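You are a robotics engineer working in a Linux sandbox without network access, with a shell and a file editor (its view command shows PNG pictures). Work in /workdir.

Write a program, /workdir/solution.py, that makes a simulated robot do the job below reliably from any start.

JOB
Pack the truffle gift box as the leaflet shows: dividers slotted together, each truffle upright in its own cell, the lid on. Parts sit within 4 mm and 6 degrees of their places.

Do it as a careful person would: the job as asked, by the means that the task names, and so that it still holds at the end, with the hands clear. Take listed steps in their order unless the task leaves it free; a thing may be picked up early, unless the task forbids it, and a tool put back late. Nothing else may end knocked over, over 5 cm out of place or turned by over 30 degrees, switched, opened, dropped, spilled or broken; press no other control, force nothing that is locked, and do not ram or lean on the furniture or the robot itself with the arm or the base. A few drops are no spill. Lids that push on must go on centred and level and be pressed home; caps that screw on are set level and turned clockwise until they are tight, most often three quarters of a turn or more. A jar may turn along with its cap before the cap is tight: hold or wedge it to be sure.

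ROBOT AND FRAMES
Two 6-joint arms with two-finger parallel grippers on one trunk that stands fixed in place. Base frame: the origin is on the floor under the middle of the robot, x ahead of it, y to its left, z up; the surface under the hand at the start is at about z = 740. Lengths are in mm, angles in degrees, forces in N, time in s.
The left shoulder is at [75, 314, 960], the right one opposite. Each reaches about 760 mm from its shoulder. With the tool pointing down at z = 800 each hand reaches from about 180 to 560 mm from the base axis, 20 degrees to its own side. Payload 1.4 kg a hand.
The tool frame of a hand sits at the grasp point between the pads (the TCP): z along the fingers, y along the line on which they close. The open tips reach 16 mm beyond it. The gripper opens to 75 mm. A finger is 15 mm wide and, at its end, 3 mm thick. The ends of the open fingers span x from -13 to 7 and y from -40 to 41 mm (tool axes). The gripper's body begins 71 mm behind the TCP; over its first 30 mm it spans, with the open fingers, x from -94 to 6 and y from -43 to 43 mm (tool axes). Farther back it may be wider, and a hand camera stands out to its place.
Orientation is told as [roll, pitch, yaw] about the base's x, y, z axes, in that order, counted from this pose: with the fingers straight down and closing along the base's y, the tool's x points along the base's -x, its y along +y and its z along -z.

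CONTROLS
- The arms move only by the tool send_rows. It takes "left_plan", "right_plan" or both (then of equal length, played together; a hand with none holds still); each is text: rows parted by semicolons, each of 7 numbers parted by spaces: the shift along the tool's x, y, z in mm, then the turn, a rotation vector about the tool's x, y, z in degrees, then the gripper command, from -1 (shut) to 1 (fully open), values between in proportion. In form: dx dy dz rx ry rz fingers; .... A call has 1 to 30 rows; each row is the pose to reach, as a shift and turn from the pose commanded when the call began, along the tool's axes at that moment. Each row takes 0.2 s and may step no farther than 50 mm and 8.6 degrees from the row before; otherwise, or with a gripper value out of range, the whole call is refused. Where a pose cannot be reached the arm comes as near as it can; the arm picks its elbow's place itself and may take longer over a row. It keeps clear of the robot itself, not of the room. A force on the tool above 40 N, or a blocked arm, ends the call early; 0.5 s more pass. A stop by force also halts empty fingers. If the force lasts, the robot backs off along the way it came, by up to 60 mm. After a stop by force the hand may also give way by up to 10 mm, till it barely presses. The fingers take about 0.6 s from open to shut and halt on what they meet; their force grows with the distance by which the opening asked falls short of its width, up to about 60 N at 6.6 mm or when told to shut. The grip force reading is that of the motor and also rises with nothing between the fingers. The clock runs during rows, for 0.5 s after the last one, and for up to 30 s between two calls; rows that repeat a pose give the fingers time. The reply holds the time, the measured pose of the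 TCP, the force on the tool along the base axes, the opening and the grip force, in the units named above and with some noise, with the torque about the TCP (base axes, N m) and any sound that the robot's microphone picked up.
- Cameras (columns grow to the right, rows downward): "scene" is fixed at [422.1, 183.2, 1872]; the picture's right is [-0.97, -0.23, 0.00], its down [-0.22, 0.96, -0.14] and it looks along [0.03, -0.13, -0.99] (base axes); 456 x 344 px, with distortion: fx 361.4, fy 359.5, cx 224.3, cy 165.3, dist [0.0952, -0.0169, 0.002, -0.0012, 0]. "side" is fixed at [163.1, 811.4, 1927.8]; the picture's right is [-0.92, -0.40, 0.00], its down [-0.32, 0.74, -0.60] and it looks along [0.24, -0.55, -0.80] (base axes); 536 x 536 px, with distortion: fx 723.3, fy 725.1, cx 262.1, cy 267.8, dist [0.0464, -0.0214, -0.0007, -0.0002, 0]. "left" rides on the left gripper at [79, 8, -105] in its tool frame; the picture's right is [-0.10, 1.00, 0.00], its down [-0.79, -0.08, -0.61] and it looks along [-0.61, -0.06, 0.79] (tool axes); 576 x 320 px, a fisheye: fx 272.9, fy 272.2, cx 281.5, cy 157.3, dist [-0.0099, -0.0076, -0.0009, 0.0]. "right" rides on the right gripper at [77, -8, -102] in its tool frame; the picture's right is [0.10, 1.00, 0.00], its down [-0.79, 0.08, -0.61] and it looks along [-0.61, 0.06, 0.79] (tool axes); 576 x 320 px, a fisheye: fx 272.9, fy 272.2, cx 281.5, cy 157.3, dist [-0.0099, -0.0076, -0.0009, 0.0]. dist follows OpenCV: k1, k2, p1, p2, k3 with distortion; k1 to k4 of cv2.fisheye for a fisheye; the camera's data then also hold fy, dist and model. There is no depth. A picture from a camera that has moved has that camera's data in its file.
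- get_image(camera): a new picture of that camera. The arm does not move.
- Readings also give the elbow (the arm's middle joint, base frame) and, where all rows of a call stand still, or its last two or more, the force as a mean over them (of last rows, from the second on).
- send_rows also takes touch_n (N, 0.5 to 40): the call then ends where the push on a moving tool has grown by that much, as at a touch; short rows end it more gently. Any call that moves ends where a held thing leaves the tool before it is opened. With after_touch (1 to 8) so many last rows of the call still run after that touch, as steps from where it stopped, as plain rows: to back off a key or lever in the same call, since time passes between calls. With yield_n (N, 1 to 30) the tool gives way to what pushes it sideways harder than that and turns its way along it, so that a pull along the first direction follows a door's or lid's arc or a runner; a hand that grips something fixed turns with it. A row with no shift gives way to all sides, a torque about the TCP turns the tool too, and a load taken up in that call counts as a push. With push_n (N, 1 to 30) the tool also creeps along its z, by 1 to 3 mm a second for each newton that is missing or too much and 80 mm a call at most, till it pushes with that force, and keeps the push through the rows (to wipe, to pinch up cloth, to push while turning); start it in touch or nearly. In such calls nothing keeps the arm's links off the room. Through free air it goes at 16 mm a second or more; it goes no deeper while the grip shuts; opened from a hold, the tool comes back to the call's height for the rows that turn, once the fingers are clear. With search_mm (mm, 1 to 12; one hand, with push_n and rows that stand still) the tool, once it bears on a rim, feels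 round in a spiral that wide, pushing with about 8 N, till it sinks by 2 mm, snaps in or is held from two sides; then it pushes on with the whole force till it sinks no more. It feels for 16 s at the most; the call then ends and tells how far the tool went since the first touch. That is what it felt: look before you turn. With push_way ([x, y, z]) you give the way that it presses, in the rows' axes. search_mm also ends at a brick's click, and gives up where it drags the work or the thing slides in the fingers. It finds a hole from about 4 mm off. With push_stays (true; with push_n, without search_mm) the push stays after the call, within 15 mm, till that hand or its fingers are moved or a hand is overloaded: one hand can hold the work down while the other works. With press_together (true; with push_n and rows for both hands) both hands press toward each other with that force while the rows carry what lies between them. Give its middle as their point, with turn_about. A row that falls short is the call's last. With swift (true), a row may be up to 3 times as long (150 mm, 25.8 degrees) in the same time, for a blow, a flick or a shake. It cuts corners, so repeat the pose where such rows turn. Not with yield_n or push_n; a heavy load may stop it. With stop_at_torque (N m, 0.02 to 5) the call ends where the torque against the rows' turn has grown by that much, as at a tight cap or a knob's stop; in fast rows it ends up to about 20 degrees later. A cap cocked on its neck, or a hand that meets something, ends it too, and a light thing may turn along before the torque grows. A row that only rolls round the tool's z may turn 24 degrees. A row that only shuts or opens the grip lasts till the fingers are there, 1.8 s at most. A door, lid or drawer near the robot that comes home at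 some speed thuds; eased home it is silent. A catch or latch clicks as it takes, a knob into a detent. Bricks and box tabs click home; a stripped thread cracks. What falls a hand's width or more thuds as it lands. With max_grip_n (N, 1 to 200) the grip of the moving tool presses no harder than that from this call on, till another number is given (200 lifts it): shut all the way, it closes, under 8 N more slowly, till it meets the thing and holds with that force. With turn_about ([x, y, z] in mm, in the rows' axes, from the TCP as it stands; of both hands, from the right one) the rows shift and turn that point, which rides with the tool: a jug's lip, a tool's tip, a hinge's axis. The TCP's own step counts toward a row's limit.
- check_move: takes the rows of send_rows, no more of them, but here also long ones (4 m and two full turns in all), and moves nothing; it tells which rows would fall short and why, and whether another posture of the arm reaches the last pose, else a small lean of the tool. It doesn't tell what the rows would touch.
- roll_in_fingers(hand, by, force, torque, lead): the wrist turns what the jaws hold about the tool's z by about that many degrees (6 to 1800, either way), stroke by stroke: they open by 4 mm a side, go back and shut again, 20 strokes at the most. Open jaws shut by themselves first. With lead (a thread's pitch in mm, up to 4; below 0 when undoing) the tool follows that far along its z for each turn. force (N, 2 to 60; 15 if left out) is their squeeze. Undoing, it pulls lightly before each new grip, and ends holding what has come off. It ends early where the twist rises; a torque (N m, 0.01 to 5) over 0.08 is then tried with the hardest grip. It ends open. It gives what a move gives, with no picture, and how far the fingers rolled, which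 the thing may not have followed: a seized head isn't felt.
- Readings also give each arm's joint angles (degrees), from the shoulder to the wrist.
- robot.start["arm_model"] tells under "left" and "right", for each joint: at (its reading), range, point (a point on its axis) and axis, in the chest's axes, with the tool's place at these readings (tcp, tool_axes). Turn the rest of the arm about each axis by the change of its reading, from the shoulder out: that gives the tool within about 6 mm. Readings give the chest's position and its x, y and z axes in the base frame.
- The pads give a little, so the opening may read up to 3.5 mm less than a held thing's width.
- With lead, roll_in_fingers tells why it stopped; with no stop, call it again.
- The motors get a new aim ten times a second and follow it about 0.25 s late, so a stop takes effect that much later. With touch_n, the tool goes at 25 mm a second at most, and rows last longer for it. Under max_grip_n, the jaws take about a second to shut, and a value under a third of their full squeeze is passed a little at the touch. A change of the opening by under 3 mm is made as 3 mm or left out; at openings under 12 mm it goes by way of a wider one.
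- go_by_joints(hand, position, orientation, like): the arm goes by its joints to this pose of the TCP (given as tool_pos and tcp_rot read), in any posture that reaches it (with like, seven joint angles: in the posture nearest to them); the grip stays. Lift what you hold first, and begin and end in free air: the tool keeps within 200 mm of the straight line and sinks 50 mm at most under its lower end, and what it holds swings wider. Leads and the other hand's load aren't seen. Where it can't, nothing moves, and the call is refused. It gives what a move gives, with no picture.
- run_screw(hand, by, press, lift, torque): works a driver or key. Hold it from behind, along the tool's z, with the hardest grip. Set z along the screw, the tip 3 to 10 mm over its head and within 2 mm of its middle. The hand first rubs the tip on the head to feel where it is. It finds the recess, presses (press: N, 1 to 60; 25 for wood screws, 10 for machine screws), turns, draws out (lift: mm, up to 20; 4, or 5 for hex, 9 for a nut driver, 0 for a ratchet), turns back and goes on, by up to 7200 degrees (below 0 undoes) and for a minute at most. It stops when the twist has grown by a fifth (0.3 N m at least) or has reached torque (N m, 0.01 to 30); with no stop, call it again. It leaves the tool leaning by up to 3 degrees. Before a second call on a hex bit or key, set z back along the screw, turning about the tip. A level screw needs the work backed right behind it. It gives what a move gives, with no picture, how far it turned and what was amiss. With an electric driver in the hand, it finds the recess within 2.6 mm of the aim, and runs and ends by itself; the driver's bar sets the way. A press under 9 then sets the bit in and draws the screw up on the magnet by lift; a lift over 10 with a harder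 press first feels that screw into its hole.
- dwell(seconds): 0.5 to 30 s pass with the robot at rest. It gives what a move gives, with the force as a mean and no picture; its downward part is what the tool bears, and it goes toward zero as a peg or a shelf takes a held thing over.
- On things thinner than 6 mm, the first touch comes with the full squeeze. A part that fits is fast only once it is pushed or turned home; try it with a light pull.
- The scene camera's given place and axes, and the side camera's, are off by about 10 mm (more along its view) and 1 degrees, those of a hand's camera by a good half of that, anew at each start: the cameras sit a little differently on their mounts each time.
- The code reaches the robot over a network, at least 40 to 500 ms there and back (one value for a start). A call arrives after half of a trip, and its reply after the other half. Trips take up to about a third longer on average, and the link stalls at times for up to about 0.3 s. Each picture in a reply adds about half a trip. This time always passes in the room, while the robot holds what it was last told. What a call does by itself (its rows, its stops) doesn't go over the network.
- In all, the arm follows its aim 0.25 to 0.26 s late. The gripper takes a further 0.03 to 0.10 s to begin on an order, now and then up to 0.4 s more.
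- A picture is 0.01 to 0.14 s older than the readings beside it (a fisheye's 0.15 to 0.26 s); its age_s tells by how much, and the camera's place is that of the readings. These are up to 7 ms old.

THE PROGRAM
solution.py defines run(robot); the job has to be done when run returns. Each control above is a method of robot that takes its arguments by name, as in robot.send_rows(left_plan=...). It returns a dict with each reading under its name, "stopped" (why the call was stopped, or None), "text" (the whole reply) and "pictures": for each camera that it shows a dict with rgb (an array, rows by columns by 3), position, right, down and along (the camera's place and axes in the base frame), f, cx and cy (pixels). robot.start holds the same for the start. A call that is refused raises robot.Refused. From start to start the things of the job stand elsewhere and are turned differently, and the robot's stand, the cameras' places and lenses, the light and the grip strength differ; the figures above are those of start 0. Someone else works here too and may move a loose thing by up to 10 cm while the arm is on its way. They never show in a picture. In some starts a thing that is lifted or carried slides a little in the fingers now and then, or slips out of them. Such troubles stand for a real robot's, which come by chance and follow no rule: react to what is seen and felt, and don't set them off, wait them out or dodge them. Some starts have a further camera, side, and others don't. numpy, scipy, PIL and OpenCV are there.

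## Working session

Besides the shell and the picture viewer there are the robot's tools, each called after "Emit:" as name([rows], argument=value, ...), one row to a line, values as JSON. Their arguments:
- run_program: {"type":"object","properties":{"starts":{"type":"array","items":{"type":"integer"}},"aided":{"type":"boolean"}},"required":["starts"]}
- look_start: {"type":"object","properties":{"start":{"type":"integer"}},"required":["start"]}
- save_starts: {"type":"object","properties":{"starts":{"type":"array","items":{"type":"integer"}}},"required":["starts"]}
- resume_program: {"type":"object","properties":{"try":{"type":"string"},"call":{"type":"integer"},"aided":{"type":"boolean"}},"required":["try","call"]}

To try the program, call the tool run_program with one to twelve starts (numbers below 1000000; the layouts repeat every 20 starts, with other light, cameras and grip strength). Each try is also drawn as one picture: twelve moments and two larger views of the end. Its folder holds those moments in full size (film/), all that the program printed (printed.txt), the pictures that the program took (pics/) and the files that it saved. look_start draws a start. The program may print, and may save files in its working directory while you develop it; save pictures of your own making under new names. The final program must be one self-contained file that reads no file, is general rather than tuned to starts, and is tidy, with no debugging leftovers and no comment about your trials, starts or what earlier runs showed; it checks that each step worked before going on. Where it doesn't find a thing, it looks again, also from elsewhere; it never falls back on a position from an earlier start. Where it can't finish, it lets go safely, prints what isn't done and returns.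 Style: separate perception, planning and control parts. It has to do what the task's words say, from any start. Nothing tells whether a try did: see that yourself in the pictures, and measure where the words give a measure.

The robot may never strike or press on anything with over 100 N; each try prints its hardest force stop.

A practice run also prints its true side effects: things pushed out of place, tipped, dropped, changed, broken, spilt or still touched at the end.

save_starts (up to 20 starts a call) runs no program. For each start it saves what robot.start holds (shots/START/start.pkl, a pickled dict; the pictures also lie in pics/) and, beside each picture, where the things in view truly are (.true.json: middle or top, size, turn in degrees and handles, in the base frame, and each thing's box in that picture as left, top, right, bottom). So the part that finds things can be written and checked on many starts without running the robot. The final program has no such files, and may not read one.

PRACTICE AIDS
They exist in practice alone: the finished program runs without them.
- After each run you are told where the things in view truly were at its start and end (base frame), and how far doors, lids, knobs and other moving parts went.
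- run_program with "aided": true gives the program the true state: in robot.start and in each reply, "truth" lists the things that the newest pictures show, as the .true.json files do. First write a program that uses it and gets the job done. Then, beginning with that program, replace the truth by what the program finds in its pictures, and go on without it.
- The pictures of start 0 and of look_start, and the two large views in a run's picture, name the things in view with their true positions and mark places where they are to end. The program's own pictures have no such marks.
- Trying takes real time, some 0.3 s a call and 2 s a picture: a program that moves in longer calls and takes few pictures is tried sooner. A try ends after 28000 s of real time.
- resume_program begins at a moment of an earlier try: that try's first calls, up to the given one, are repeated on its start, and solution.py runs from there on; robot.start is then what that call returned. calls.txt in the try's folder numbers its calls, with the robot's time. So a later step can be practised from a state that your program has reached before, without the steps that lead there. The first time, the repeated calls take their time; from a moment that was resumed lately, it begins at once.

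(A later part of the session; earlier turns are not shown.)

```bash
cd /workdir && ls src dev | head -80 && wc -l src/*.py && cat src/60_arm.py
```

```text
dev:
base.py
bycall.py
cam.py
cardlog.py
col1.py
crop.py
dbg.py
e1.py
e10.py
e11.py
e12.py
e13.py
e14.py
e2.py
e20.py
e21.py
e22.py
e23.py
e24.py
e25.py
e26.py
e27.py
e28.py
e3.py
e4.py
e5.py
e6.py
e7.py
e8.py
e9.py
ed.py
endcheck.py
ends.py
final.py
fing.py
fing2.py
g1.py
g10.py
g2.py
g3.py
g4.py
g5.py
g6.py
g7.py
g8.py
g9.py
kin0.py
lib.py
meas.py
mem.py
mk.sh
mont.py
n.sh
names.py
old3.py
plot.py
reg1.py
reg2.py
reg3.py
reg4.py
shapes0.py
st0.py
st1.py
st10.py
st11.py
st2.py
st3.py
st4.py
st5.py
st6.py
st7.py
st8.py
st9.py
strip.py
sum.py
t1.py
t10.py
t11.py
t12.py
     8 src/05_head.py
   114 src/10_geom.py
    38 src/20_kin.py
   304 src/25_shapes.py
   171 src/30_view.py
   108 src/35_fit.py
    50 src/40_find.py
   210 src/45_eye.py
   317 src/50_survey.py
   246 src/55_plan.py
   219 src/60_arm.py
   612 src/70_skills.py
   290 src/80_job.py
  2687 total


# ======================================================================
# Control
# ======================================================================

class Trouble(Exception):
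    """A step that could not be done."""


class Arm:
    """One arm. Callers give true poses; the readings differ from them by errors that the eye finds."""

    OPEN = 74.8
    pinching = False

    def __init__(self, robot, hand):
        self.robot, self.hand = robot, hand
        self.side = 1 if hand == "left" else -1
        self.chain = Kinematics(self.side)
        self.set_errors(np.zeros(3), np.zeros(3))
        self._take(robot.start)
        self.aim = self.read_pose
        self.asked_opening = self.OPEN
        self.eye = Eye(robot, self)
        self.load = self.site = None

    def _take(self, reply):
        turned = Rotation.from_euler("xyz", reply[self.hand + "_tcp_rot"], degrees=True).as_matrix()
        self.read_pose = pose(reply[self.hand + "_tool_pos"], turned @ FINGERS_DOWN)
        self.opening = reply[self.hand + "_gripper_width"]
        self.force, self.grip_force = np.array(reply[self.hand + "_ft_force"]), reply[self.hand + "_grip_force"]
        self.reply = reply

    def _call(self, control, **arguments):
        try:
            self._take(control(**arguments))
        except self.robot.Refused as refusal:
            raise Trouble("the %s arm refused: %s" % (self.hand, refusal))

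    def set_errors(self, wrist, drift):
        self.offsets = np.concatenate([np.zeros(3), wrist])
        self.drift, self.lean = np.array(drift, float), np.eye(3)
        self.corrections = {}

    def attend(self, site):
        """The errors differ with the posture, so each site keeps its own corrections."""
        self.corrections[self.site] = self.drift, self.lean
        self.site = site
        self.drift, self.lean = self.corrections.get(site, (self.drift, self.lean))

    def correct(self, change):
        self.drift = self.drift + change[:3]
        self.lean = rot(change[3:]) @ self.lean

    def true_pose(self, read):
        T = self.chain.forward(self.chain.solve(read)[0] + self.offsets)
        return pose(T[:3, 3] + self.drift, self.lean @ T[:3, :3])

    def joints_for(self, T):
        q, spare = self.chain.solve(pose(T[:3, 3] - self.drift, self.lean.T @ T[:3, :3]))
        return q - self.offsets, spare

    def reaches(self, T, spare=12.0):
        """Whether the pose leaves the elbow bent, both as it is read and as it truly is."""
        q, left = self.joints_for(T)
        return min(left, self.chain.solve(T)[1]) >= spare and bool(np.all((q > self.chain.LOW) & (q < self.chain.HIGH)))

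    @property
    def pose(self):
        return self.true_pose(self.read_pose)

    @property
    def goal(self):
        """Where the tool would be if nothing touched it."""
        return self.true_pose(self.aim)

    def swing_to(self, goal):
        """A long move through free air, by the joints."""
        read = self.chain.forward(self.joints_for(goal)[0])
        angles = Rotation.from_matrix(read[:3, :3] @ FINGERS_DOWN).as_euler("xyz", degrees=True)
        self._call(self.robot.go_by_joints, hand=self.hand, position=read[:3, 3].tolist(), orientation=angles.tolist())
        self.aim = read if np.linalg.norm(difference(read, self.read_pose)) < 10 else self.read_pose

    def _path(self, goals, step):
        """Poses as read, row by row: the tool goes straight while the wrist turns evenly.

        A nearly straight elbow has to bend fast for a small step, which makes the arm sway; there the rows are shorter.
        """
        here, path, shares = self.goal, [], np.linspace(0, 1, 13)
        for goal in goals:
            start, end = self.joints_for(here)[0], self.joints_for(goal)[0]
            change = difference(goal, here)

            def joints_at(share):
                R = self.true_pose(self.chain.forward(start + share * (end - start)))[:3, :3]
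                return self.joints_for(pose(here[:3, 3] + share * change[:3], R))[0]

            turning = max(np.linalg.norm(change[3:]), abs(end[5] + end[0] - start[5] - start[0]))
            plain = max(np.linalg.norm(change[:3]) / step, turning / min(6.0, step / 2.5), 0.5)
            bending = np.abs(np.diff([joints_at(share)[2] for share in shares])) / 10
            rows = np.cumsum([0, *np.maximum(plain * shares[1], bending)])
            ends = np.linspace(0, rows[-1], int(np.ceil(rows[-1])) + 1)[1:]
            path += [self.chain.forward(joints_at(share)) for share in np.interp(ends, rows, shares)]
            here = goal
        return path

    def move(self, *goals, step=35.0, opening=None, rest=2, touching=False, **options):
        """Goes through the goals; touching tells that the hand may end short of them.

        A move that ends in free air also corrects the estimate of where the motors aim.
        """
        path = self._path(goals, step) or [self.aim]
        path += [path[-1]] * rest
        if opening is not None:
            self.asked_opening, self.pinching = opening, False
        fingers = np.clip(2 * self.asked_opening / self.OPEN - 1, -1, 1)
        while path:
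            part, path = path[:28], path[28:]
            rows = [" ".join("%.3f" % v for v in (*untwist(inverse(self.aim) @ T), fingers)) for T in part]
            self._call(self.robot.send_rows, **{self.hand + "_plan": "; ".join(rows)}, **options)
            self.aim = part[-1]
            miss = difference(self.read_pose, self.aim)
            note("move", self.hand, self.pose[:3, 3], miss, self.force, self.grip_force, self.opening, self.reply["stopped"])
            if self.reply["stopped"]:
                self.aim = self.read_pose
                if "left the tool" in self.reply["stopped"]:
                    self.load = None
                raise Trouble("the %s arm was stopped: %s" % (self.hand, self.reply["stopped"]))
        if goals and not touching:
            if miss[2] > 3 and self.force[2] > 9:
                raise Trouble("the %s hand came down on something" % self.hand)
            short = np.linalg.norm(miss[:3])
            self.aim = displaced(self.aim, miss * (0.5 if short < 6 else 1.0))
            if short > 25:
                raise Trouble("the %s arm doesn't get there" % self.hand)

    def settle(self, goal, within=0.7, tries=4):
        """Goes to the goal and works off what the joints' friction leaves."""
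        for _ in range(tries):
            self.move(goal, step=15.0, rest=1)
            miss = difference(self.pose, goal)
            if np.linalg.norm(miss[:3]) < within and np.linalg.norm(miss[3:]) < 0.6 * within:
                break

    def rise(self, by, **options):
        self.move(shift(z=by) @ self.goal, **options)

    def steered_to(self, goal):
        """Where to aim so that the tool gets to the goal, if it trails its aim as it does now."""
        return goal @ inverse(self.pose) @ self.goal

    def sink(self, most):
        """Goes on down in short steps till something bears the tool."""
        free = np.clip(self.force[2], 0.5, 2.5)
        for _ in range(int(most / 3)):
            self.rise(-3, touching=True)
            if self.force[2] > free + 3:
                break

    def fingers(self, opening, rest=3, **options):
        self.move(opening=opening, rest=rest, **options)

    def shut(self, force):
        self.fingers(0, rest=7, max_grip_n=force)

    def pinch(self):
        """Takes hold of a truffle, with short strokes to set openings.

        The jaws' least step is enough to dent it, so where the hold is too light they go back and close a little farther.
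        """
        if self.opening > PINCH + 3 * STROKE:
            self.fingers(PINCH + 2 * STROKE, rest=2, max_grip_n=200)
        for opening in PINCH - np.arange(6):
            self.fingers(opening + STROKE, rest=2, max_grip_n=200)
            self.fingers(opening)
            note("pinch", float(opening), self.opening, self.grip_force)
            if self.grip_force > 1.8:
                break
        self.pinching = True

    @property
    def closed(self):
        return self.pinching or self.asked_opening < 14

    def grip(self, site, thing, force=None):
        """Shuts the fingers on a thing of the site with this force; without one, pinches it."""
        if force:
            self.shut(force)
        else:
            self.pinch()
        site.things = [other for other in site.things if other is not thing]
        self.load, thing.source = thing, site

    def let_go(self, opening):
        self.fingers(opening)
        self.load = None

    def park(self):
        """Goes up and back to the arm's own side, unless it is there."""
        here, goal = self.goal, parking_pose(self.side)
        if np.linalg.norm(difference(self.pose, goal)) > 20:
            self.move(at_height(here, max(here[2, 3], TABLE_Z + 110)), goal)

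    def see(self, site, *spreads, **options):
        """Finds the site. A look that fails or corrects the hand by much is repeated: the arm may have swayed."""
        for _ in range(2):
            before = self.pose
            view = self.eye.look(site, spreads or (NEAR, FAR), **options)
            change = difference(self.pose, before)
            if view and abs(change[2]) < 4.5 and np.linalg.norm(change[3:]) < 1.3:
                break
        if not view:
            raise Trouble("lost sight of the " + site.name)
        return view

    def carrying_to(self, place):
        """The tool pose that has the load at this place."""
        return place @ inverse(self.load.held)
```

```bash
cd /workdir && cat src/70_skills.py
```

```text
def wake(arm):
    """Parks the arm and finds how its camera sits."""
    with suppress(Trouble):
        arm.swing_to(parking_pose(arm.side))
    for yaw in (0, -25, 25):
        arm.move(parking_pose(arm.side) @ turn(z=yaw * arm.side))
        shots = []
        for opening in (20, 45, Arm.OPEN):
            arm.fingers(opening)
            shots.append((arm.eye.picture(), arm.opening))
        if arm.eye.fit_mount(shots):
            break


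def find(arm, site):
    """Looks for the box or the lid where it is thought to be and where it last was, from one side after the other."""
    arm.attend(site)
    guesses = [site.pose] + [T for T in [site.last_seen] if T is not None and apart(T, site.pose) > 40]
    for ahead, aside, height, yaw in ((-80, 0, 110, 0), (-110, 50, 160, -20), (-110, -50, 160, 20)):
        for site.pose in (T for T in guesses if T[1, 3] * arm.side > -170):
            arm.move(viewpoint(arm, site.pose, ahead, aside, height, yaw, 20), opening=Arm.OPEN)
            if arm.eye.look(site, (UNKNOWN, FAR), least=0.55):
                return
    raise Trouble("can't find the " + site.name)


def hover_over(arm, site, plan_grip, heights, opening):
    """Comes down over a site, looking at each height, and plans anew if it has been shifted. Returns the grip."""
    for _ in range(4):
        grip = plan_grip()
        for height in heights:
            arm.move(shift(z=height) @ site.pose @ grip, opening=opening)
            arm.see(site)
            if apart(arm.pose, site.pose @ grip) > 15:
                break
        else:
            return grip
    raise Trouble("the looks at the %s don't agree" % site.name)


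def fetch_box(arm, box):
    """Draws the box to the work place by an end wall."""
    end = inverse(box.pose) @ facing(box.pose, 90 * arm.side)
    depth, opening = (9, 14) if box.things else (12, 30)
    grip = hover_over(arm, box, lambda: end @ wall_grip(arm, box.pose @ end, depth), (45, 18), opening)
    arm.move(box.pose @ grip, step=15, touching=True)
    arm.fingers(2.5, rest=4)
    box.pose = flat_pose(*WORK_PLACE, TABLE_Z, 90 * arm.side) @ inverse(end)
    arm.move(shift(z=1) @ box.pose @ grip, step=15, touching=True)
    arm.fingers(min(opening, 20))
    arm.move(shift(z=50) @ arm.pose)


def calibrate(arm, box):
    """Learns the arm's errors by looking at the box from three sides."""
    sightings = []
    arm.attend(box)
    for ahead, aside, height, yaw in ((-60, 0, 110, 0), (-20, 55, 90, -35), (-20, -55, 90, 35)):
        arm.move(viewpoint(arm, box.pose, ahead, aside, height, yaw), opening=Arm.OPEN)
        arm.see(box, *((NEAR, UNKNOWN) if sightings else (UNKNOWN, FAR)))
        sightings.append((arm.read_pose, inverse(arm.pose) @ box.pose))
        if not arm.eye.learn(box, sightings):
            arm.set_errors(np.zeros(3), np.zeros(3))
            raise Trouble("the looks at the box don't agree")


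def look_round(arm, site, stances, spot=np.eye(4)):
    """Views of a spot in the site's frame, posed in that frame."""
    views = []
    arm.attend(site)
    for ahead, aside, height, yaw in stances:
        arm.move(viewpoint(arm, site.pose @ spot, ahead, aside, height + spot[2, 3], yaw), opening=Arm.OPEN)
        view = arm.eye.look(site, [(*spread, 1.5, 0.4) for spread in ((4, 1) if views else (18, 2.5), (35, 6))])
        views += [view] if view else []
    if not views:
        raise Trouble("can't find the " + site.name)
    return views


def next_stances(tray):
    tray.surveys += 1
    return ROUND_TRAY + SURVEY_SHIFTS[(tray.surveys - 1) % len(SURVEY_SHIFTS)]


def survey(arm, tray, box, lid):
    """Finds the dividers and the truffles on the tray and next to it."""
    tray.things = []
    views = look_round(arm, tray, next_stances(tray))
    survey_tray(tray, views, box, lid)
    arm.eye.grey = views[0].grey
    note("survey", tell(tray))


def seek_card(arm, tray, box, kind):
    """Finds a card that was lost on its way from the tray to the box; returns it and the site that it is near."""
    for site, stances in ((tray, next_stances(tray)), (box, ROUND_BOX)):
        middle = spot_card(site, without_cards(look_round(arm, site, stances), site, (tray, box)))
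        if middle is not None:
            views = without_cards(look_round(arm, site, ROUND_CARD, middle), site, (tray, box))
            card = find_dropped(views, kind, middle, parts_of((tray, box), site.pose))
            if card:
                note("sought", (site.pose @ card.place @ shift(z=11))[:3, 3], heading(site.pose @ card.place), float(lean_of(card.place)), truth(kind, site.pose @ card.place))
                return site, card
    raise Trouble("can't find the lost " + kind)


def aim_at(arm, site, thing, grip, heights, opening):
    """Comes down over a thing, looking at each height; grip is the tool's pose in the thing's frame."""
    arm.attend(site)
    for height in heights:
        for _ in range(3):
            arm.move(shift(z=height) @ site.pose @ thing.place @ grip, opening=opening)
            if site.fit(thing, [arm.see(site, NEAR)], (4, 3, 1)) < 0.45:
                raise Trouble("lost sight of the " + thing.kind)
            if apart(arm.pose, site.pose @ thing.place @ grip) < 3 + height / 8:
                break


def pull_tray(arm, tray, wanted):
    """Draws the tray near by a divider, till the hand can take all of them upright."""
    def reach_with(card, way, spare):
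        return arm.reaches(shift(-way, 0, 60) @ tray.pose @ card.place @ card_pinch(card.shape), spare)

    cards = sorted((thing for thing in tray.things if isinstance(thing.shape, Divider)), key=tray.distance)
    for card in cards:
        card.place = facing_on(tray, card.place, -45 * arm.side)
    if reach_with(wanted, 0, 8):
        return
    way = next((way for way in range(0, 200, 10) if reach_with(cards[-1], way, 22)), None)
    if way is None:
        raise Trouble("can't reach the " + wanted.kind)
    start = tray.pose @ cards[0].place
    hook = inverse(start) @ least_lean(arm, lambda roll: card_grip(start, depth=11, roll=roll * arm.side))
    aim_at(arm, tray, cards[0], hook, (70, 25), 18)
    start = tray.pose @ cards[0].place
    tray.home = tray.pose if tray.home is None else tray.home
    arm.move(start @ hook, step=15)
    # The wrist bends under the pull and would lift the card, so the path sinks.
    end = card_grip(shift(-way - 35, -8 * arm.side) @ start, depth=20)
    arm.move(shift(-30, 0, -8) @ start @ hook, end, step=10, touching=True)
    slack = shift(6) @ card_grip(flat_pose(*arm.pose[:2, 3], start[2, 3], heading(start)), depth=18)
    arm.move(slack, step=10, touching=True)
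    tray.pose = shift(*(arm.pose[:2, 3] - start[:2, 3]) + (3, 0)) @ tray.pose
    arm.rise(45)
    arm.see(tray, (8, 3, 2, 0.5))
    note("pulled", tray.pose[:3, 3], heading(tray.pose), truth("long"))


def return_tray(arm, tray):
    """Pushes the tray back to where it stood, with a fingertip on each side of its near edge's middle."""
    arm.attend(tray)
    for _ in range(4):
        arm.move(viewpoint(arm, tray.pose, -125, 0, 130), opening=Arm.OPEN)
        arm.see(tray, (10, 4, 1.5, 0.4))
        note("pushed", tray.pose[:3, 3], heading(tray.pose), tray.home[:3, 3], heading(tray.home))
        if apart(tray.pose, tray.home) < 30:
            return
        edge = (-TRAY_SIZE[0], 0, 2)
        start, end = facing(tray.pose, 0) @ tips_at(edge), facing(tray.home, 0) @ tips_at(edge, pitch=10)
        arm.move(shift(-14, 0, 70) @ start, shift(-14, 0, 20) @ start)
        arm.move(shift(-14) @ start, shift(15) @ start, shift(25) @ end, step=10, touching=True)
        tray.pose = shift(*(arm.pose[:2, 3] - start[:2, 3])) @ tray.pose
        arm.move(shift(-20) @ arm.pose, shift(-20, 0, 70) @ arm.pose)
    raise Trouble("the %s doesn't slide back" % tray.name)


def see_box(arm, box, **options):
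    """The two arms' errors differ, so this allows more than the box is fetched to."""
    view = arm.see(box, **options)
    if not at_work_place(box, 70, 22):
        raise Trouble("the box has moved")
    return view


def offset(arm, box, place, **options):
    """Looks how far the load is from a place in the box, along that place's axes."""
    miss = untwist(inverse(place) @ arm.eye.hand_in(see_box(arm, box, **options)) @ arm.load.held)
    note("offset", miss, truth("box"), truth(arm.load.kind, box.pose @ place))
    return miss


def check_grip(arm):
    """A thick load has gone if the fingers shut."""
    if arm.pinching and arm.grip_force < 0.6:
        arm.shut(GENTLE)
    if arm.opening < 16:
        kind, arm.load = arm.load.kind, None
        raise Trouble("the %s isn't in the fingers" % kind)


def check_load(arm, view):
    """Finds whether the load is still in the fingers, and how it lies there now."""
    load = arm.load
    if load.shape in UPRIGHT.values():
        held = arm.eye.card_in_hand(view, load.shape, load.held)
        if held is None:
            arm.load = None
            raise Trouble("the %s isn't in the fingers" % load.kind)
    else:
        check_grip(arm)
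        held = arm.eye.in_hand(view, TRUFFLE, load.held, (2, 0.3, 2, 0.01, 0.01, 0.01)) if load.shape is TRUFFLE else None
    load.held = load.held if held is None else held


def put_back(arm):
    """Sets the load down where it was taken from."""
    site = arm.load.source
    arm.attend(site)
    down = arm.carrying_to(site.pose @ arm.load.place)
    arm.move(at_height(arm.pose, TABLE_Z + 110), at_height(down, TABLE_Z + 110), touching=True)
    arm.move(down, step=10, touching=True)
    arm.let_go(arm.opening + 8)
    arm.rise(60, step=15)


def straddle_card(arm, site, card):
    """Sets the fingers astride a card's top. If it leans, they lean half as much, and their closing does the rest."""
    card.place = facing_on(site, card.place, -45 * arm.side)
    lean = lean_of(card.place)
    grip = card_pinch(card.shape, -lean / 2)
    aim_at(arm, site, card, grip, (45, 14), 14 + abs(lean) / 5)
    arm.settle(site.pose @ card.place @ grip, within=1.2)
    error = untwist(inverse(site.pose @ card.place) @ arm.pose @ inverse(grip))
    card.held = inverse(twist(error * IN_PLANE) @ card_pinch(card.shape))


def take_card(arm, site, card):
    straddle_card(arm, site, card)
    arm.grip(site, card, 30)
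    arm.rise(12, step=4, rest=0, touching=True)
    arm.rise(60)


def take_lying_card(arm, site, card, tray, box):
    """Lifts a card by its edges, so lightly that it doesn't buckle."""
    if card.place[2, 1] * arm.side < 0:
        card.place = card.place @ turn(z=180)
    grip = edge_pinch(arm, site, card, box, parts_of((tray, box)))
    hover_over(arm, site, lambda: card.place @ grip, (50, 18), ASTRIDE)
    arm.move(site.pose @ card.place @ grip, step=5, touching=True)
    arm.rise(max(arm.pose[2, 3] - arm.goal[2, 3], 0), touching=True)
    card.shape, card.held = Dropped(card.shape), inverse(grip)
    arm.grip(site, card, 4)
    arm.rise(12, step=4, rest=0, touching=True)
    arm.rise(58, step=15)
    check_grip(arm)


def hand_over(giver, taker, box):
    """Turns a card that is held by its edges upright, and passes it to the other hand, which takes it by its faces."""
    giver.attend(box)
    giver.move(*(giver.carrying_to(meeting_place(giver, box, *stage)) for stage in ((90, 160), (20, 0))), step=20)
    check_grip(giver)
    air = Site("air", AIR)
    air.pose = shift(z=TABLE_Z)
    middle = inverse(air.pose) @ giver.pose @ giver.load.held @ shift(z=CARD_HEIGHT / 2)
    taker.attend(box)
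    card = find_dropped(look_round(taker, air, ROUND_CARD, middle), giver.load.kind, middle, [])
    note("meet", (air.pose @ middle)[:3, 3], card and ((air.pose @ card.place @ shift(z=11))[:3, 3], heading(card.place), float(lean_of(card.place))), truth(giver.load.kind, middle))
    if not card or abs(lean_of(card.place)) > STEEPEST:
        raise Trouble("lost sight of the " + giver.load.kind)
    straddle_card(taker, air, card)
    with suppress(Trouble):   # the card may turn out of the giver's light grip, which is told as a loss
        taker.shut(30)
    taker.grip(air, card, 30)
    card.source, card.place = giver.load.source, giver.load.place
    giver.let_go(ASTRIDE)
    giver.move(giver.goal @ shift(z=-50), step=15)
    taker.rise(25)
    giver.park()


def carry_over(arm, box, place):
    """Brings the load to a place over the box, also if the box has been shifted; returns the view from there."""
    arm.attend(box)
    for _ in range(3):
        arm.move(arm.carrying_to(box.pose @ place))
        view = see_box(arm, box)
        if apart(arm.pose, arm.carrying_to(box.pose @ place)) < 8:
            return view
    raise Trouble("the looks at the box don't agree")


def level_card(arm, box, rest, press):
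    """Stands the card on something flat, so that it turns level in a light grip."""
    card = arm.load
    check_load(arm, carry_over(arm, box, at_height(rest, CLEAR)))
    arm.move(arm.carrying_to(box.pose @ at_height(rest, WINDOW + 12)), arm.carrying_to(box.pose @ shift(z=-press) @ rest),
             step=10, touching=True, max_grip_n=5)
    believed = arm.eye.hand_in(see_box(arm, box, keep=False)) @ card.held
    slip = untwist(inverse(believed) @ flat_pose(*believed[:2, 3], rest[2, 3], heading(believed)))
    note("level", slip, truth(card.kind, box.pose @ rest))
    if slip[2] < -8:
        raise Trouble("the %s doesn't get down into the box" % card.kind)
    card.held = card.held @ twist(slip * IN_PLANE)
    arm.fingers(0, rest=2, max_grip_n=60)
    arm.move(arm.carrying_to(box.pose @ at_height(rest, WINDOW + 2)), step=10)
    see_box(arm, box)


def skew(card, miss):
    """How far the card's worse end is off its line."""
    return abs(miss[1]) + card.shape.half * abs(np.radians(miss[5]))


def line_up_card(arm, box, hover):
    """Turns the card straight between the walls, which centre it lengthwise, and brings it over its slots.

    Each correction ends on the way down, so that the joints' friction acts as it will in the slots.
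    Returns False if the card has come to rest on something.
    """
    card, goal = arm.load, arm.carrying_to(box.pose @ hover)
    arm.move(shift(z=2) @ goal, step=7, rest=0, touching=True)
    for _ in range(5):
        arm.move(shift(z=6) @ goal, goal, step=7, touching=True)
        miss = offset(arm, box, hover)
        if miss[2] > 2 and arm.force[2] > 6:
            return False
        card.held = card.held @ shift(np.clip(miss[0], -1, 1) - miss[0])
        if skew(card, miss) < 1.0 and miss[2] < 2:
            break
        goal = arm.steered_to(arm.carrying_to(box.pose @ hover))
    return True


def regrip_card(arm, box, place, height):
    """Takes a new hold of a card that stands in its slots, this far above its place. It may drop meanwhile."""
    grip = card_pinch(arm.load.shape)
    arm.move(shift(z=1) @ arm.pose, touching=True)
    arm.fingers(12)
    arm.settle(box.pose @ shift(z=height / 3) @ place @ grip, within=1.5, tries=2)
    arm.shut(30)
    arm.load.held = inverse(grip)


def slot_card(arm, box, place):
    """Lowers the card and tells whether it is home. It is pushed only lightly, since it wedges in the box if it tilts.

    If it has slid in the fingers, these may be what keeps it from going home.
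    """
    card = arm.load
    arm.sink(HOVER - BOX_WALL + 9)
    miss = offset(arm, box, place, keep=False)
    if 2 < miss[2] < 8:
        arm.rise(-miss[2] - 2, step=3, touching=True)
        miss = offset(arm, box, place, keep=False)
    if skew(card, miss) > 3.5:
        return False
    if 3 <= miss[2] < CARD_HEIGHT - 3.5 and np.linalg.norm((card_pinch(card.shape) @ card.held)[:3, 3]) > 5:
        regrip_card(arm, box, place, miss[2])
    return miss[2] < 3


def set_card(arm, box, place):
    card = arm.load
    for press, aside in ((10, 0), (6, 0), (6, -1), (6, 1), (6, -2), (6, 2)):
        level_card(arm, box, card_rest(card.shape, place), press)
        hover = at_height(place, HOVER) @ shift(y=aside)
        if line_up_card(arm, box, hover) and slot_card(arm, box, place):
            break
        arm.move(*(arm.carrying_to(box.pose @ at_height(hover, z)) for z in (WINDOW, CLEAR)), step=8, touching=True)
    else:
        raise Trouble("the %s doesn't go home" % card.kind)
    arm.let_go(16)
    arm.rise(50)
    if not find_seated(box, look_into(arm, box), card.kind, place):
        raise Trouble("the %s isn't in its slots" % card.kind)


def take_truffle(arm, tray, truffle, cell):
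    grip = truffle_grip(cell)
    truffle.place = inverse(tray.pose) @ facing_arm(arm, tray.pose @ truffle.place)
    aim_at(arm, tray, truffle, grip, (30,), AROUND)
    for _ in range(3):
        arm.move(tray.pose @ truffle.place @ grip, step=10)
        view = arm.see(tray, NEAR)
        if tray.fit(truffle, [view]) < 0.45:
            raise Trouble("lost sight of the " + truffle.kind)
        miss = difference(inverse(truffle.place) @ arm.eye.hand_in(view), grip)
        note("reach", miss)
        if np.all(np.abs(miss[:3]) < (2.0, 2.5, 1.3)):
            break
    else:
        if np.any(np.abs(miss[:3]) > 4):
            raise Trouble("can't get at the " + truffle.kind)
    truffle.held = centred(inverse(arm.eye.hand_in(view)) @ truffle.place, Truffle.CENTRE)
    arm.grip(tray, truffle)
    arm.rise(60, step=15, rest=0, touching=True)
    check_grip(arm)


def steer(arm, box, tool, within, tries):
    """Works the tool to a pose in the box's frame, by sight."""
    for _ in range(tries):
        miss = difference(arm.eye.hand_in(see_box(arm, box)), tool)
        note("steer", miss)
        if np.hypot(*miss[:2]) < within and -2.5 < miss[2] < 1.3:
            break
        if arm.force[2] > 6:
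            raise Trouble("the %s hand doesn't get into the cell" % arm.hand)
        arm.move(arm.steered_to(box.pose @ tool), step=5, touching=True)


def enter_cell(arm, box, tool):
    """Lowers the tool to a pose in the box's frame, with a stop above the dividers."""
    arm.settle(box.pose @ shift(z=12) @ tool, within=1.5, tries=2)
    steer(arm, box, shift(z=12) @ tool, 2.0, 2)
    arm.move(arm.steered_to(box.pose @ tool), step=6, touching=True)
    steer(arm, box, tool, 1.1, 3)


def set_truffle(arm, box, place):
    """Stands the truffle in its cell. The fingers narrow on their way out, so that they can't take the dividers along."""
    truffle = arm.load
    check_load(arm, carry_over(arm, box, shift(z=48) @ place))
    enter_cell(arm, box, place @ shift(*RELEASE) @ inverse(truffle.held))
    check_grip(arm)
    arm.let_go(IN_CELL)
    truffle.place = place
    box.things.append(truffle)
    arm.rise(13, step=5, touching=True)
    arm.fingers(IN_CELL - 5, rest=2)
    arm.rise(32, step=16)
    view = see_box(arm, box)
    if box.fit(truffle, [view], (3, 3, 1)) < 0.55 or not flavour(box, [view], truffle):
        check_cell(box, look_into(arm, box), place)
    if truffle not in box.things:
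        raise Trouble("the %s isn't in its cell" % truffle.kind)
    note("placed", untwist(inverse(place) @ truffle.place)[:2], 1.2, truth("box"), truth(truffle.kind, box.pose @ place))


def centre_truffle(arm, box, truffle, cell):
    tool, opening = centring_pinch(arm, box, truffle, cell)
    arm.attend(box)
    arm.move(at_height(arm.goal, max(arm.goal[2, 3], TABLE_Z + 80)), box.pose @ shift(z=40) @ tool, opening=IN_CELL)
    see_box(arm, box)
    enter_cell(arm, box, tool)
    with suppress(Trouble):   # the fingers may ride over its top, which is told as a loss
        arm.fingers(opening, rest=5, max_grip_n=GENTLE)
    arm.fingers(opening + 7, max_grip_n=200)
    arm.rise(40, step=10)
    box.fit(truffle, [see_box(arm, box)], (3, 3, 1))
    note("centred", truffle.place[:2, 3] - cell[:2, 3], truth(truffle.kind, box.pose @ cell))


def look_into(arm, box, viewpoints=INTO_CELLS):
    views = []
    arm.attend(box)
    for stance in viewpoints:
        arm.move(viewpoint(arm, box.pose, *stance), opening=Arm.OPEN)
        views.append(see_box(arm, box))
    return views


def take_stray(arm, site, truffle, grip):
    """Takes a truffle from wherever it lies. The hand goes by the truffle alone, since the site may be out of view."""
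    spot = Site(truffle.kind, truffle.shape)
    spot.pose = site.pose @ truffle.place
    covers = [(shape, inverse(spot.pose) @ T) for shape, T in obstacles([site], spot.pose)]
    arm.attend(site)
    arm.attend(spot)
    arm.move(at_height(arm.goal, max(arm.goal[2, 3], TABLE_Z + 110)), shift(z=75) @ spot.pose @ grip, opening=AROUND - 3)
    for height, spread in ((45, 8), (22, 4), (0, 3)):
        arm.settle(shift(z=height) @ spot.pose @ grip, within=1.5, tries=2)
        arm.see(spot, (spread, 0.001, 1.5, 0.001), covers=covers)
    arm.settle(spot.pose @ grip, within=1.2, tries=2)
    note("stray", spot.pose[:3, 3], truth("truffle", spot.pose))
    arm.grip(site, truffle)
    arm.rise(60, step=15, rest=0, touching=True)


def take_out(arm, box, truffle, cell):
    """Takes a truffle from a cell, where there is room for the fingers only once it is in the middle."""
    if apart(truffle.place, cell) > 2:
        centre_truffle(arm, box, truffle, cell)
    tool = cell @ truffle_grip(cell)
    arm.attend(box)
    arm.move(at_height(arm.goal, max(arm.goal[2, 3], TABLE_Z + 80)), box.pose @ shift(z=45) @ tool, opening=IN_CELL)
    see_box(arm, box)
    enter_cell(arm, box, shift(z=RELEASE[2]) @ tool)
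    arm.sink(6)
    note("out", difference(arm.eye.hand_in(see_box(arm, box, keep=False)), tool), arm.force, truth("truffle", box.pose @ cell))
    arm.grip(box, truffle)
    arm.rise(15, step=4, rest=0, touching=True)
    arm.rise(45, step=15, rest=0, touching=True)


def rescue(arm, site, truffle, tray, sites):
    """Stands a stray truffle on a free spot of the tray, as nearly upright as one grip allows."""
    parts = obstacles(sites, site.pose @ truffle.place)
    cell = next((place for _, place in TRUFFLES if site.shape is BOX and in_cell(truffle, place)), None)
    if cell is None:
        grip, last_grip = righting_grips(arm, site.pose @ truffle.place, truffle.shape.axis, parts)
    else:
        cell = facing_on(site, cell, -45 * arm.side)
        last_grip = truffle_grip(cell)
    spot = free_spot(arm, tray, last_grip, parts)
    if cell is None:
        take_stray(arm, site, truffle, grip)
    else:
        take_out(arm, site, truffle, cell)
    truffle.kind, truffle.source, truffle.place, truffle.held = "stray truffle", tray, shift(z=1) @ spot, inverse(last_grip)
    check_grip(arm)
    put_back(arm)
    note("rescued", truth("truffle", tray.pose @ spot))


def take_lid(arm, site):
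    site.pose = facing(site.pose, 90)
    site.home = site.pose if site.home is None else site.home
    arm.attend(site)
    grip = hover_over(arm, site, lambda: knob_grip(arm, (site.pose, site.home)), (35,), 48)
    arm.move(shift(z=20) @ site.pose @ grip)
    arm.settle(site.pose @ grip, within=1.5)
    hand = arm.eye.hand_in(arm.see(site, NEAR, keep=False))
    note("knob", difference(hand, grip))
    lid = Thing("lid", LID, np.eye(4))
    lid.held = centred(inverse(hand), (0, 0, KNOB_FOOT))
    arm.grip(site, lid, 45)
    arm.rise(24, step=6, rest=0, touching=True)
    arm.move(shift(-130, 0, 78) @ arm.goal, step=15)
    check_grip(arm)


def watch_box(arm, box):
    arm.park()
    arm.attend(box)
    arm.move(watching_pose(arm, box), opening=Arm.OPEN)


def match_arms(arm, watcher, box):
    """Corrects the arm so that it reckons the box to be where the watching arm does."""
    arm.attend(box)
    arm.move(at_height(arm.goal, max(arm.goal[2, 3], TABLE_Z + 105)), lidding_pose(box), opening=Arm.OPEN)
    hand = arm.eye.hand_in(see_box(arm, box))
    see_box(watcher, box)
    note("match", difference(box.pose @ hand, arm.pose))
    arm.correct(difference(box.pose @ hand, arm.pose))


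def see_lid(watcher, box, guess, spread=(2, 2, 2, 1, 1, 1)):
    """The lid's pose in the box's frame."""
    view = watcher.see(box, (2, 0.7, 0.3, 0.1), covers=[(LID, guess)], least=0.3)
    hand = watcher.eye.hand_in(view)
    seen = watcher.eye.in_hand(view, LID, inverse(hand) @ guess, spread, (14, 14, 5, 2, 2, 2))
    if seen is None:
        raise Trouble("lost sight of the lid")
    note("lid", untwist(hand @ seen), truth("box"), truth("lid"))
    return hand @ seen


def is_seated(lid, seat):
    miss = untwist(inverse(seat) @ lid)
    return np.hypot(*miss[:2]) < 3.5 and miss[2] < 2.8 and np.hypot(*miss[3:5]) < 1.3 and abs(miss[5]) < 2.5


def is_closed(watcher, box):
    with suppress(Trouble):
        return is_seated(see_lid(watcher, box, lid_seat(box)), lid_seat(box))
    return False


def set_lid(arm, watcher, box):
    """Puts the lid on and presses it home, guided by the other hand's camera."""
    def moved(lid, goal, spread=(2, 2, 2, 1, 1, 1), touching=False):
        before = arm.pose
        if touching:
            arm.move(goal, step=3, touching=True)
        else:
            arm.settle(goal, within=0.5)
        check_grip(arm)
        return see_lid(watcher, box, inverse(box.pose) @ arm.pose @ inverse(before) @ box.pose @ lid, spread)

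    seat = lid_seat(box)
    arm.attend(box)
    arm.move(*(arm.carrying_to(box.pose @ shift(z=z) @ seat) for z in (75, 25)), step=25)
    check_grip(arm)
    lid = see_lid(watcher, box, shift(z=25) @ seat, (5, 5, 5, 3, 3, 3))
    for aside in ((0, 0), (0, 1), (-1, 0), (1, -1), (0, -1), (1, 0)):
        above = seat @ shift(*aside, LID_SKIRT + 4) @ shift(*LID_LEAD)
        for _ in range(4):
            lid = moved(lid, box.pose @ above @ inverse(box.pose @ lid) @ arm.pose)
            miss = untwist(inverse(above) @ lid)
            if np.abs(miss[:2]).max() + 1.5 * abs(miss[5]) < 0.8:
                break
        lid = moved(lid, shift(z=-LID_SKIRT - 8 - miss[2]) @ arm.goal, (2, 2, 3, 2, 2, 1), touching=True)
        if is_seated(lid, seat):
            break
        lid = moved(lid, shift(z=LID_SKIRT + 10) @ arm.goal, (2, 2, 3, 2, 2, 1), touching=True)
    else:
        raise Trouble("the lid doesn't go on")
    arm.rise(-10, step=3, touching=True)
    arm.rise(11, touching=True)
    arm.let_go(48)
    arm.rise(70, step=15)
    if not is_closed(watcher, box):
        raise Trouble("the lid didn't stay on")


def jolted_truffles(arm, box):
    """Looks through the lid's panes, and returns the truffles that are off their places."""
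    lid = Thing("lid", LID_FRAME, lid_seat(box))
    box.things.append(lid)
    try:
        views = look_into(arm, box)
        seen = [truffle for truffle in box.truffles if box.fit(truffle, views, (3, 3, 1)) > 0.55]
    finally:
        box.things.remove(lid)
    note("through", *["%+.1f,%+.1f" % tuple(t.place[:2, 3] - min((p for _, p in TRUFFLES), key=lambda p: apart(p, t.place))[:2, 3]) for t in seen])
    return [truffle for truffle in seen if min(apart(truffle.place, place) for _, place in TRUFFLES) > JOLTED]
```

```bash
cd /workdir && cat dev/e28.py && cat dev/mk.sh && cat dev/final.py && grep -n "PINCH\|STROKE\|AROUND\|GENTLE" src/*.py; ls runs 2>/dev/null | tail -5; ls
```

```text
def main(robot):
    job = restore(robot); arm, box = job.left, job.box; tray = job.trays[arm]
    job.use(arm); arm.attend(tray); said = False
    for pitch in (38, 20, 0, -22):
        for y in (190, 273, 350, 430):
            line = ''
            for x in range(250, 400, 15):
                T = facing_arm(arm, flat_pose(x, y, 748, 0)) @ stray_grip(0, pitch)
                path = arm._path([at_height(T, 850), T], 200)[-30:]
                r = robot.check_move(left_plan='; '.join(' '.join('%.3f' % v for v in (*untwist(inverse(arm.aim) @ P), 0.2)) for P in path))
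                ok = 'short' not in r['text'] or 'no row' in r['text'].lower()
                if not said and x == 295 and y == 273: print(r['text'][:600]); said = True
                if x == 385 and y == 350 and pitch == 20: print(r['text'][:300])
                line += ('.' if ok else 'X') if arm.reaches(T) else ('r' if ok else 'R')
            print(pitch, y, line)
    survey(arm, tray, box, job.lid)
    line = []
    def w(): return '%.1f/%.1f' % (arm.opening, arm.grip_force)
    _note = note
    def spy(tag, *a, **k):
        if tag == 'pinch': line.append('[%.1f]%s' % (a[0], w()))
        _note(tag, *a, **k)
    globals()['note'] = spy
    for k in range(3):
        for t in [t for t in sorted(tray.truffles, key=tray.distance) if t.shape is TRUFFLE]:
            line.clear()
            try:
                take_truffle(arm, tray, t, TRUFFLES[8][1])
                arm.move(shift(-40, -60) @ arm.goal, arm.goal); line.append(w())
                arm.move(arm.carrying_to(tray.pose @ shift(z=2) @ t.place), step=12, touching=True)
                arm.let_go(AROUND); arm.rise(40, touching=True); tray.things.append(t)
            except Trouble as e:
                line.append(str(e)[-60:]); arm.load = None; arm.fingers(AROUND); arm.rise(60, touching=True)
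            print(t.kind[:3], *line, end=' | ')
        print()
        survey(arm, tray, box, job.lid)
cd /workdir; cat src/*.py dev/dbg.py dev/$1.py > solution.py; python -c "import ast;ast.parse(open('solution.py').read())"
"""builds the final solution.py: src without the dev hooks"""
import ast,glob
s=''.join(open(f).read() for f in sorted(glob.glob('/workdir/src/*.py')))
drop=set()
for n in ast.walk(ast.parse(s)):
    if isinstance(n,ast.Expr) and isinstance(n.value,ast.Call) and getattr(n.value.func,'id','') in('note','checkpoint'):
        drop|=set(range(n.lineno,n.end_lineno+1))
s=''.join(l for k,l in enumerate(s.splitlines(True),1) if k not in drop)
ast.parse(s); assert 'truth' not in s and 'note(' not in s and 'open(' not in s
open('/workdir/solution.py','w').write(s); print(len(s),'bytes',s.count('\n'),'lines; longest',max(map(len,s.splitlines())))
src/55_plan.py:13:AROUND = 45.0                                 # an opening that goes round a free-standing truffle
src/55_plan.py:14:PINCH = 27.6                                  # an opening at which the pads hold a truffle with about 3 N
src/55_plan.py:15:STROKE = 3.3                                  # just over the least step that the jaws make
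src/55_plan.py:16:GENTLE = 1.5                                  # the grip's limit where the jaws feel their way to a truffle
src/55_plan.py:154:    room = clearance(apply(T @ stray_grip(0, 20), hand_points(AROUND)), obstacles([tray, box], T))
src/55_plan.py:171:    options, points = [], hand_points(AROUND - 3)
src/55_plan.py:214:    points = np.vstack([apply(grip, hand_points(AROUND)), Truffle.CENTRE + 25 * ALL_ROUND[:200:5]])
src/60_arm.py:172:        if self.opening > PINCH + 3 * STROKE:
src/60_arm.py:173:            self.fingers(PINCH + 2 * STROKE, rest=2, max_grip_n=200)
src/60_arm.py:174:        for opening in PINCH - np.arange(6):
src/60_arm.py:175:            self.fingers(opening + STROKE, rest=2, max_grip_n=200)
src/70_skills.py:187:        arm.shut(GENTLE)
src/70_skills.py:375:    aim_at(arm, tray, truffle, grip, (30,), AROUND)
src/70_skills.py:441:        arm.fingers(opening, rest=5, max_grip_n=GENTLE)
src/70_skills.py:464:    arm.move(at_height(arm.goal, max(arm.goal[2, 3], TABLE_Z + 110)), shift(z=75) @ spot.pose @ grip, opening=AROUND - 3)
070_start6035
071_start6033
072_start6033
073_start6033
074_start6033
dev
notes.txt
old
pics
runs
shots
solution.py
src
start0
```

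```bash
cd /workdir && cat dev/dbg.py | head -60 && cat > dev/e29.py <<'EOF'


def main(robot):
    def order(*ops, **kw):
        r = robot.send_rows(left_plan='; '.join('0 0 0 0 0 0 %.4f' % (2 * o / 74.8 - 1) for o in ops), **kw)
        return r['left_gripper_width']
    order(45, 45, 45, max_grip_n=200)
    for name in ('plain', 'V2', 'V2b', 'V3', 'V4'):
        out = []
        for p in (30.2, 30.5, 30.8, 31.1, 31.4, 31.8, 32.3):
            order(45, 45, 45)
            a = order(*[p + 3.3] * 2)
            m = order(p, p)
            if name == 'plain': e = order(p - 3.3, p - 3.3, p - 3.3)
            if name == 'V2': e = order(m + 1.0, m - 3.3, m - 3.3, m - 3.3)
            if name == 'V2b':
                order(m + 1.0, m + 1.0); e = order(m - 3.3, m - 3.3, m - 3.3)
            if name == 'V3': e = order(m - 2.2, m - 2.2, m - 2.2)
            if name == 'V4': e = order(m - 1.0, m - 1.0, m - 3.3, m - 3.3, m - 3.3)
            out.append('%.1f:%.1f>%.1f>%.1f' % (p, a, m, e))
        print(name, *out)
    for p in (30.2, 30.5, 30.8, 31.1):
        out = []
        for k in range(4):
            order(45, 45, 45); m = order(p, p, p); out.append('%.1f' % m)
        print('direct from 45', p, *out)
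EOF
sh dev/mk.sh e29
```

```text
import pickle, time
np.set_printoptions(precision=2, suppress=True, linewidth=200)
NOTES = open('notes.txt', 'w'); LOG = []; T0 = time.time(); STATE = {'n': 0, 'truth': None, 'pic': None}


def note(tag, *args, fit=None):
    print('%4d %4.0f %s' % (STATE['n'], time.time() - T0, tag), *['%.2f' % a if isinstance(a, float) else a for a in args], flush=True, file=NOTES)
    if fit is not None and fit.sights:
        im = cv2.resize(fit.sights[0][0].rgb[..., ::-1], None, fx=2, fy=2, interpolation=cv2.INTER_CUBIC)
        for (view, _, _), (at, _), shown, good in zip(fit.sights, fit._outlines(fit.x), fit.shown, fit.matched):
            if view.rgb is not fit.sights[0][0].rgb: continue
            for u, g in zip(at[shown > 0], good[shown > 0]):
                x, y = np.rint(u * 2 + .5).astype(int); im[y:y + 2, x:x + 2] = (0, 255, 0) if g else (0, 0, 255)
        STATE['k'] = STATE.get('k', 0) + 1
        cv2.imwrite('fit_%03d_%03d_%s.jpg' % (STATE['n'], STATE['k'], tag), im[::-1, ::-1], [1, 93, cv2.IMWRITE_JPEG_SAMPLING_FACTOR, cv2.IMWRITE_JPEG_SAMPLING_FACTOR_444])


class Spy:
    def __init__(s, robot): s.robot = robot; s.start = robot.start; s.Refused = robot.Refused; s.last = robot.start

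    def __getattr__(s, name):
        def call(**kw):
            STATE['n'] += 1
            r = getattr(s.robot, name)(**kw)
            if r.get('truth'): STATE['truth'] = r['truth']
            if name == 'get_image':
                LOG.append(dict(n=STATE['n'], cam=kw['camera'], pic={k: v for k, v in r['pictures'][kw['camera']].items() if k != 'rgb'}, truth=r.get('truth'),
                                read={k: v for k, v in s.last.items() if k not in ('pictures', 'truth', 'text')},
                                state={k: copy.deepcopy(f()) for k, f in WATCH.items()}))
            else: s.last = r
            return r
        return call


WATCH = {}; MOVES = []
for _k, _s in enumerate(TOPPLED): globals()['TOPPLED_%d' % _k] = _s
del _s


def tell(site): return [(t.kind[:3],*(site.pose@t.place)[:3,3].round().astype(int).tolist())+(('az%d'%np.degrees(np.arctan2(*(site.pose[:3,:3]@t.shape.axis)[1::-1])),) if t.shape in TOPPLED else ()) for t in site.things if t.shape not in SEATED.values()]


_look = Eye.look
def look(self, site, spreads=(NEAR, FAR), covers=(), **kw):
    names = {id(v): k for k, v in globals().items() if isinstance(v, Shape)}; load = self.arm.load
    info = dict(shape=names[id(site.shape)], pose=site.pose, things=[(t.kind, names[id(t.shape)], t.place) for t in site.things],
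                held=[(names[id(load.shape)], load.held)] if load else [], covers=[(names[id(s)], T) for s, T in covers], spreads=spreads)
    view = _look(self, site, spreads, covers, **kw)
    info['result'] = view.pose if view else None; LOG[-1]['look'] = info
    return view
Eye.look = look


def watch(eyes):
    for h, e in eyes.items():
        WATCH[h] = lambda e=e: dict(mount=e.mount, pose=e.arm.pose, offsets=e.arm.offsets, drift=e.arm.drift, lean=e.arm.lean)
```

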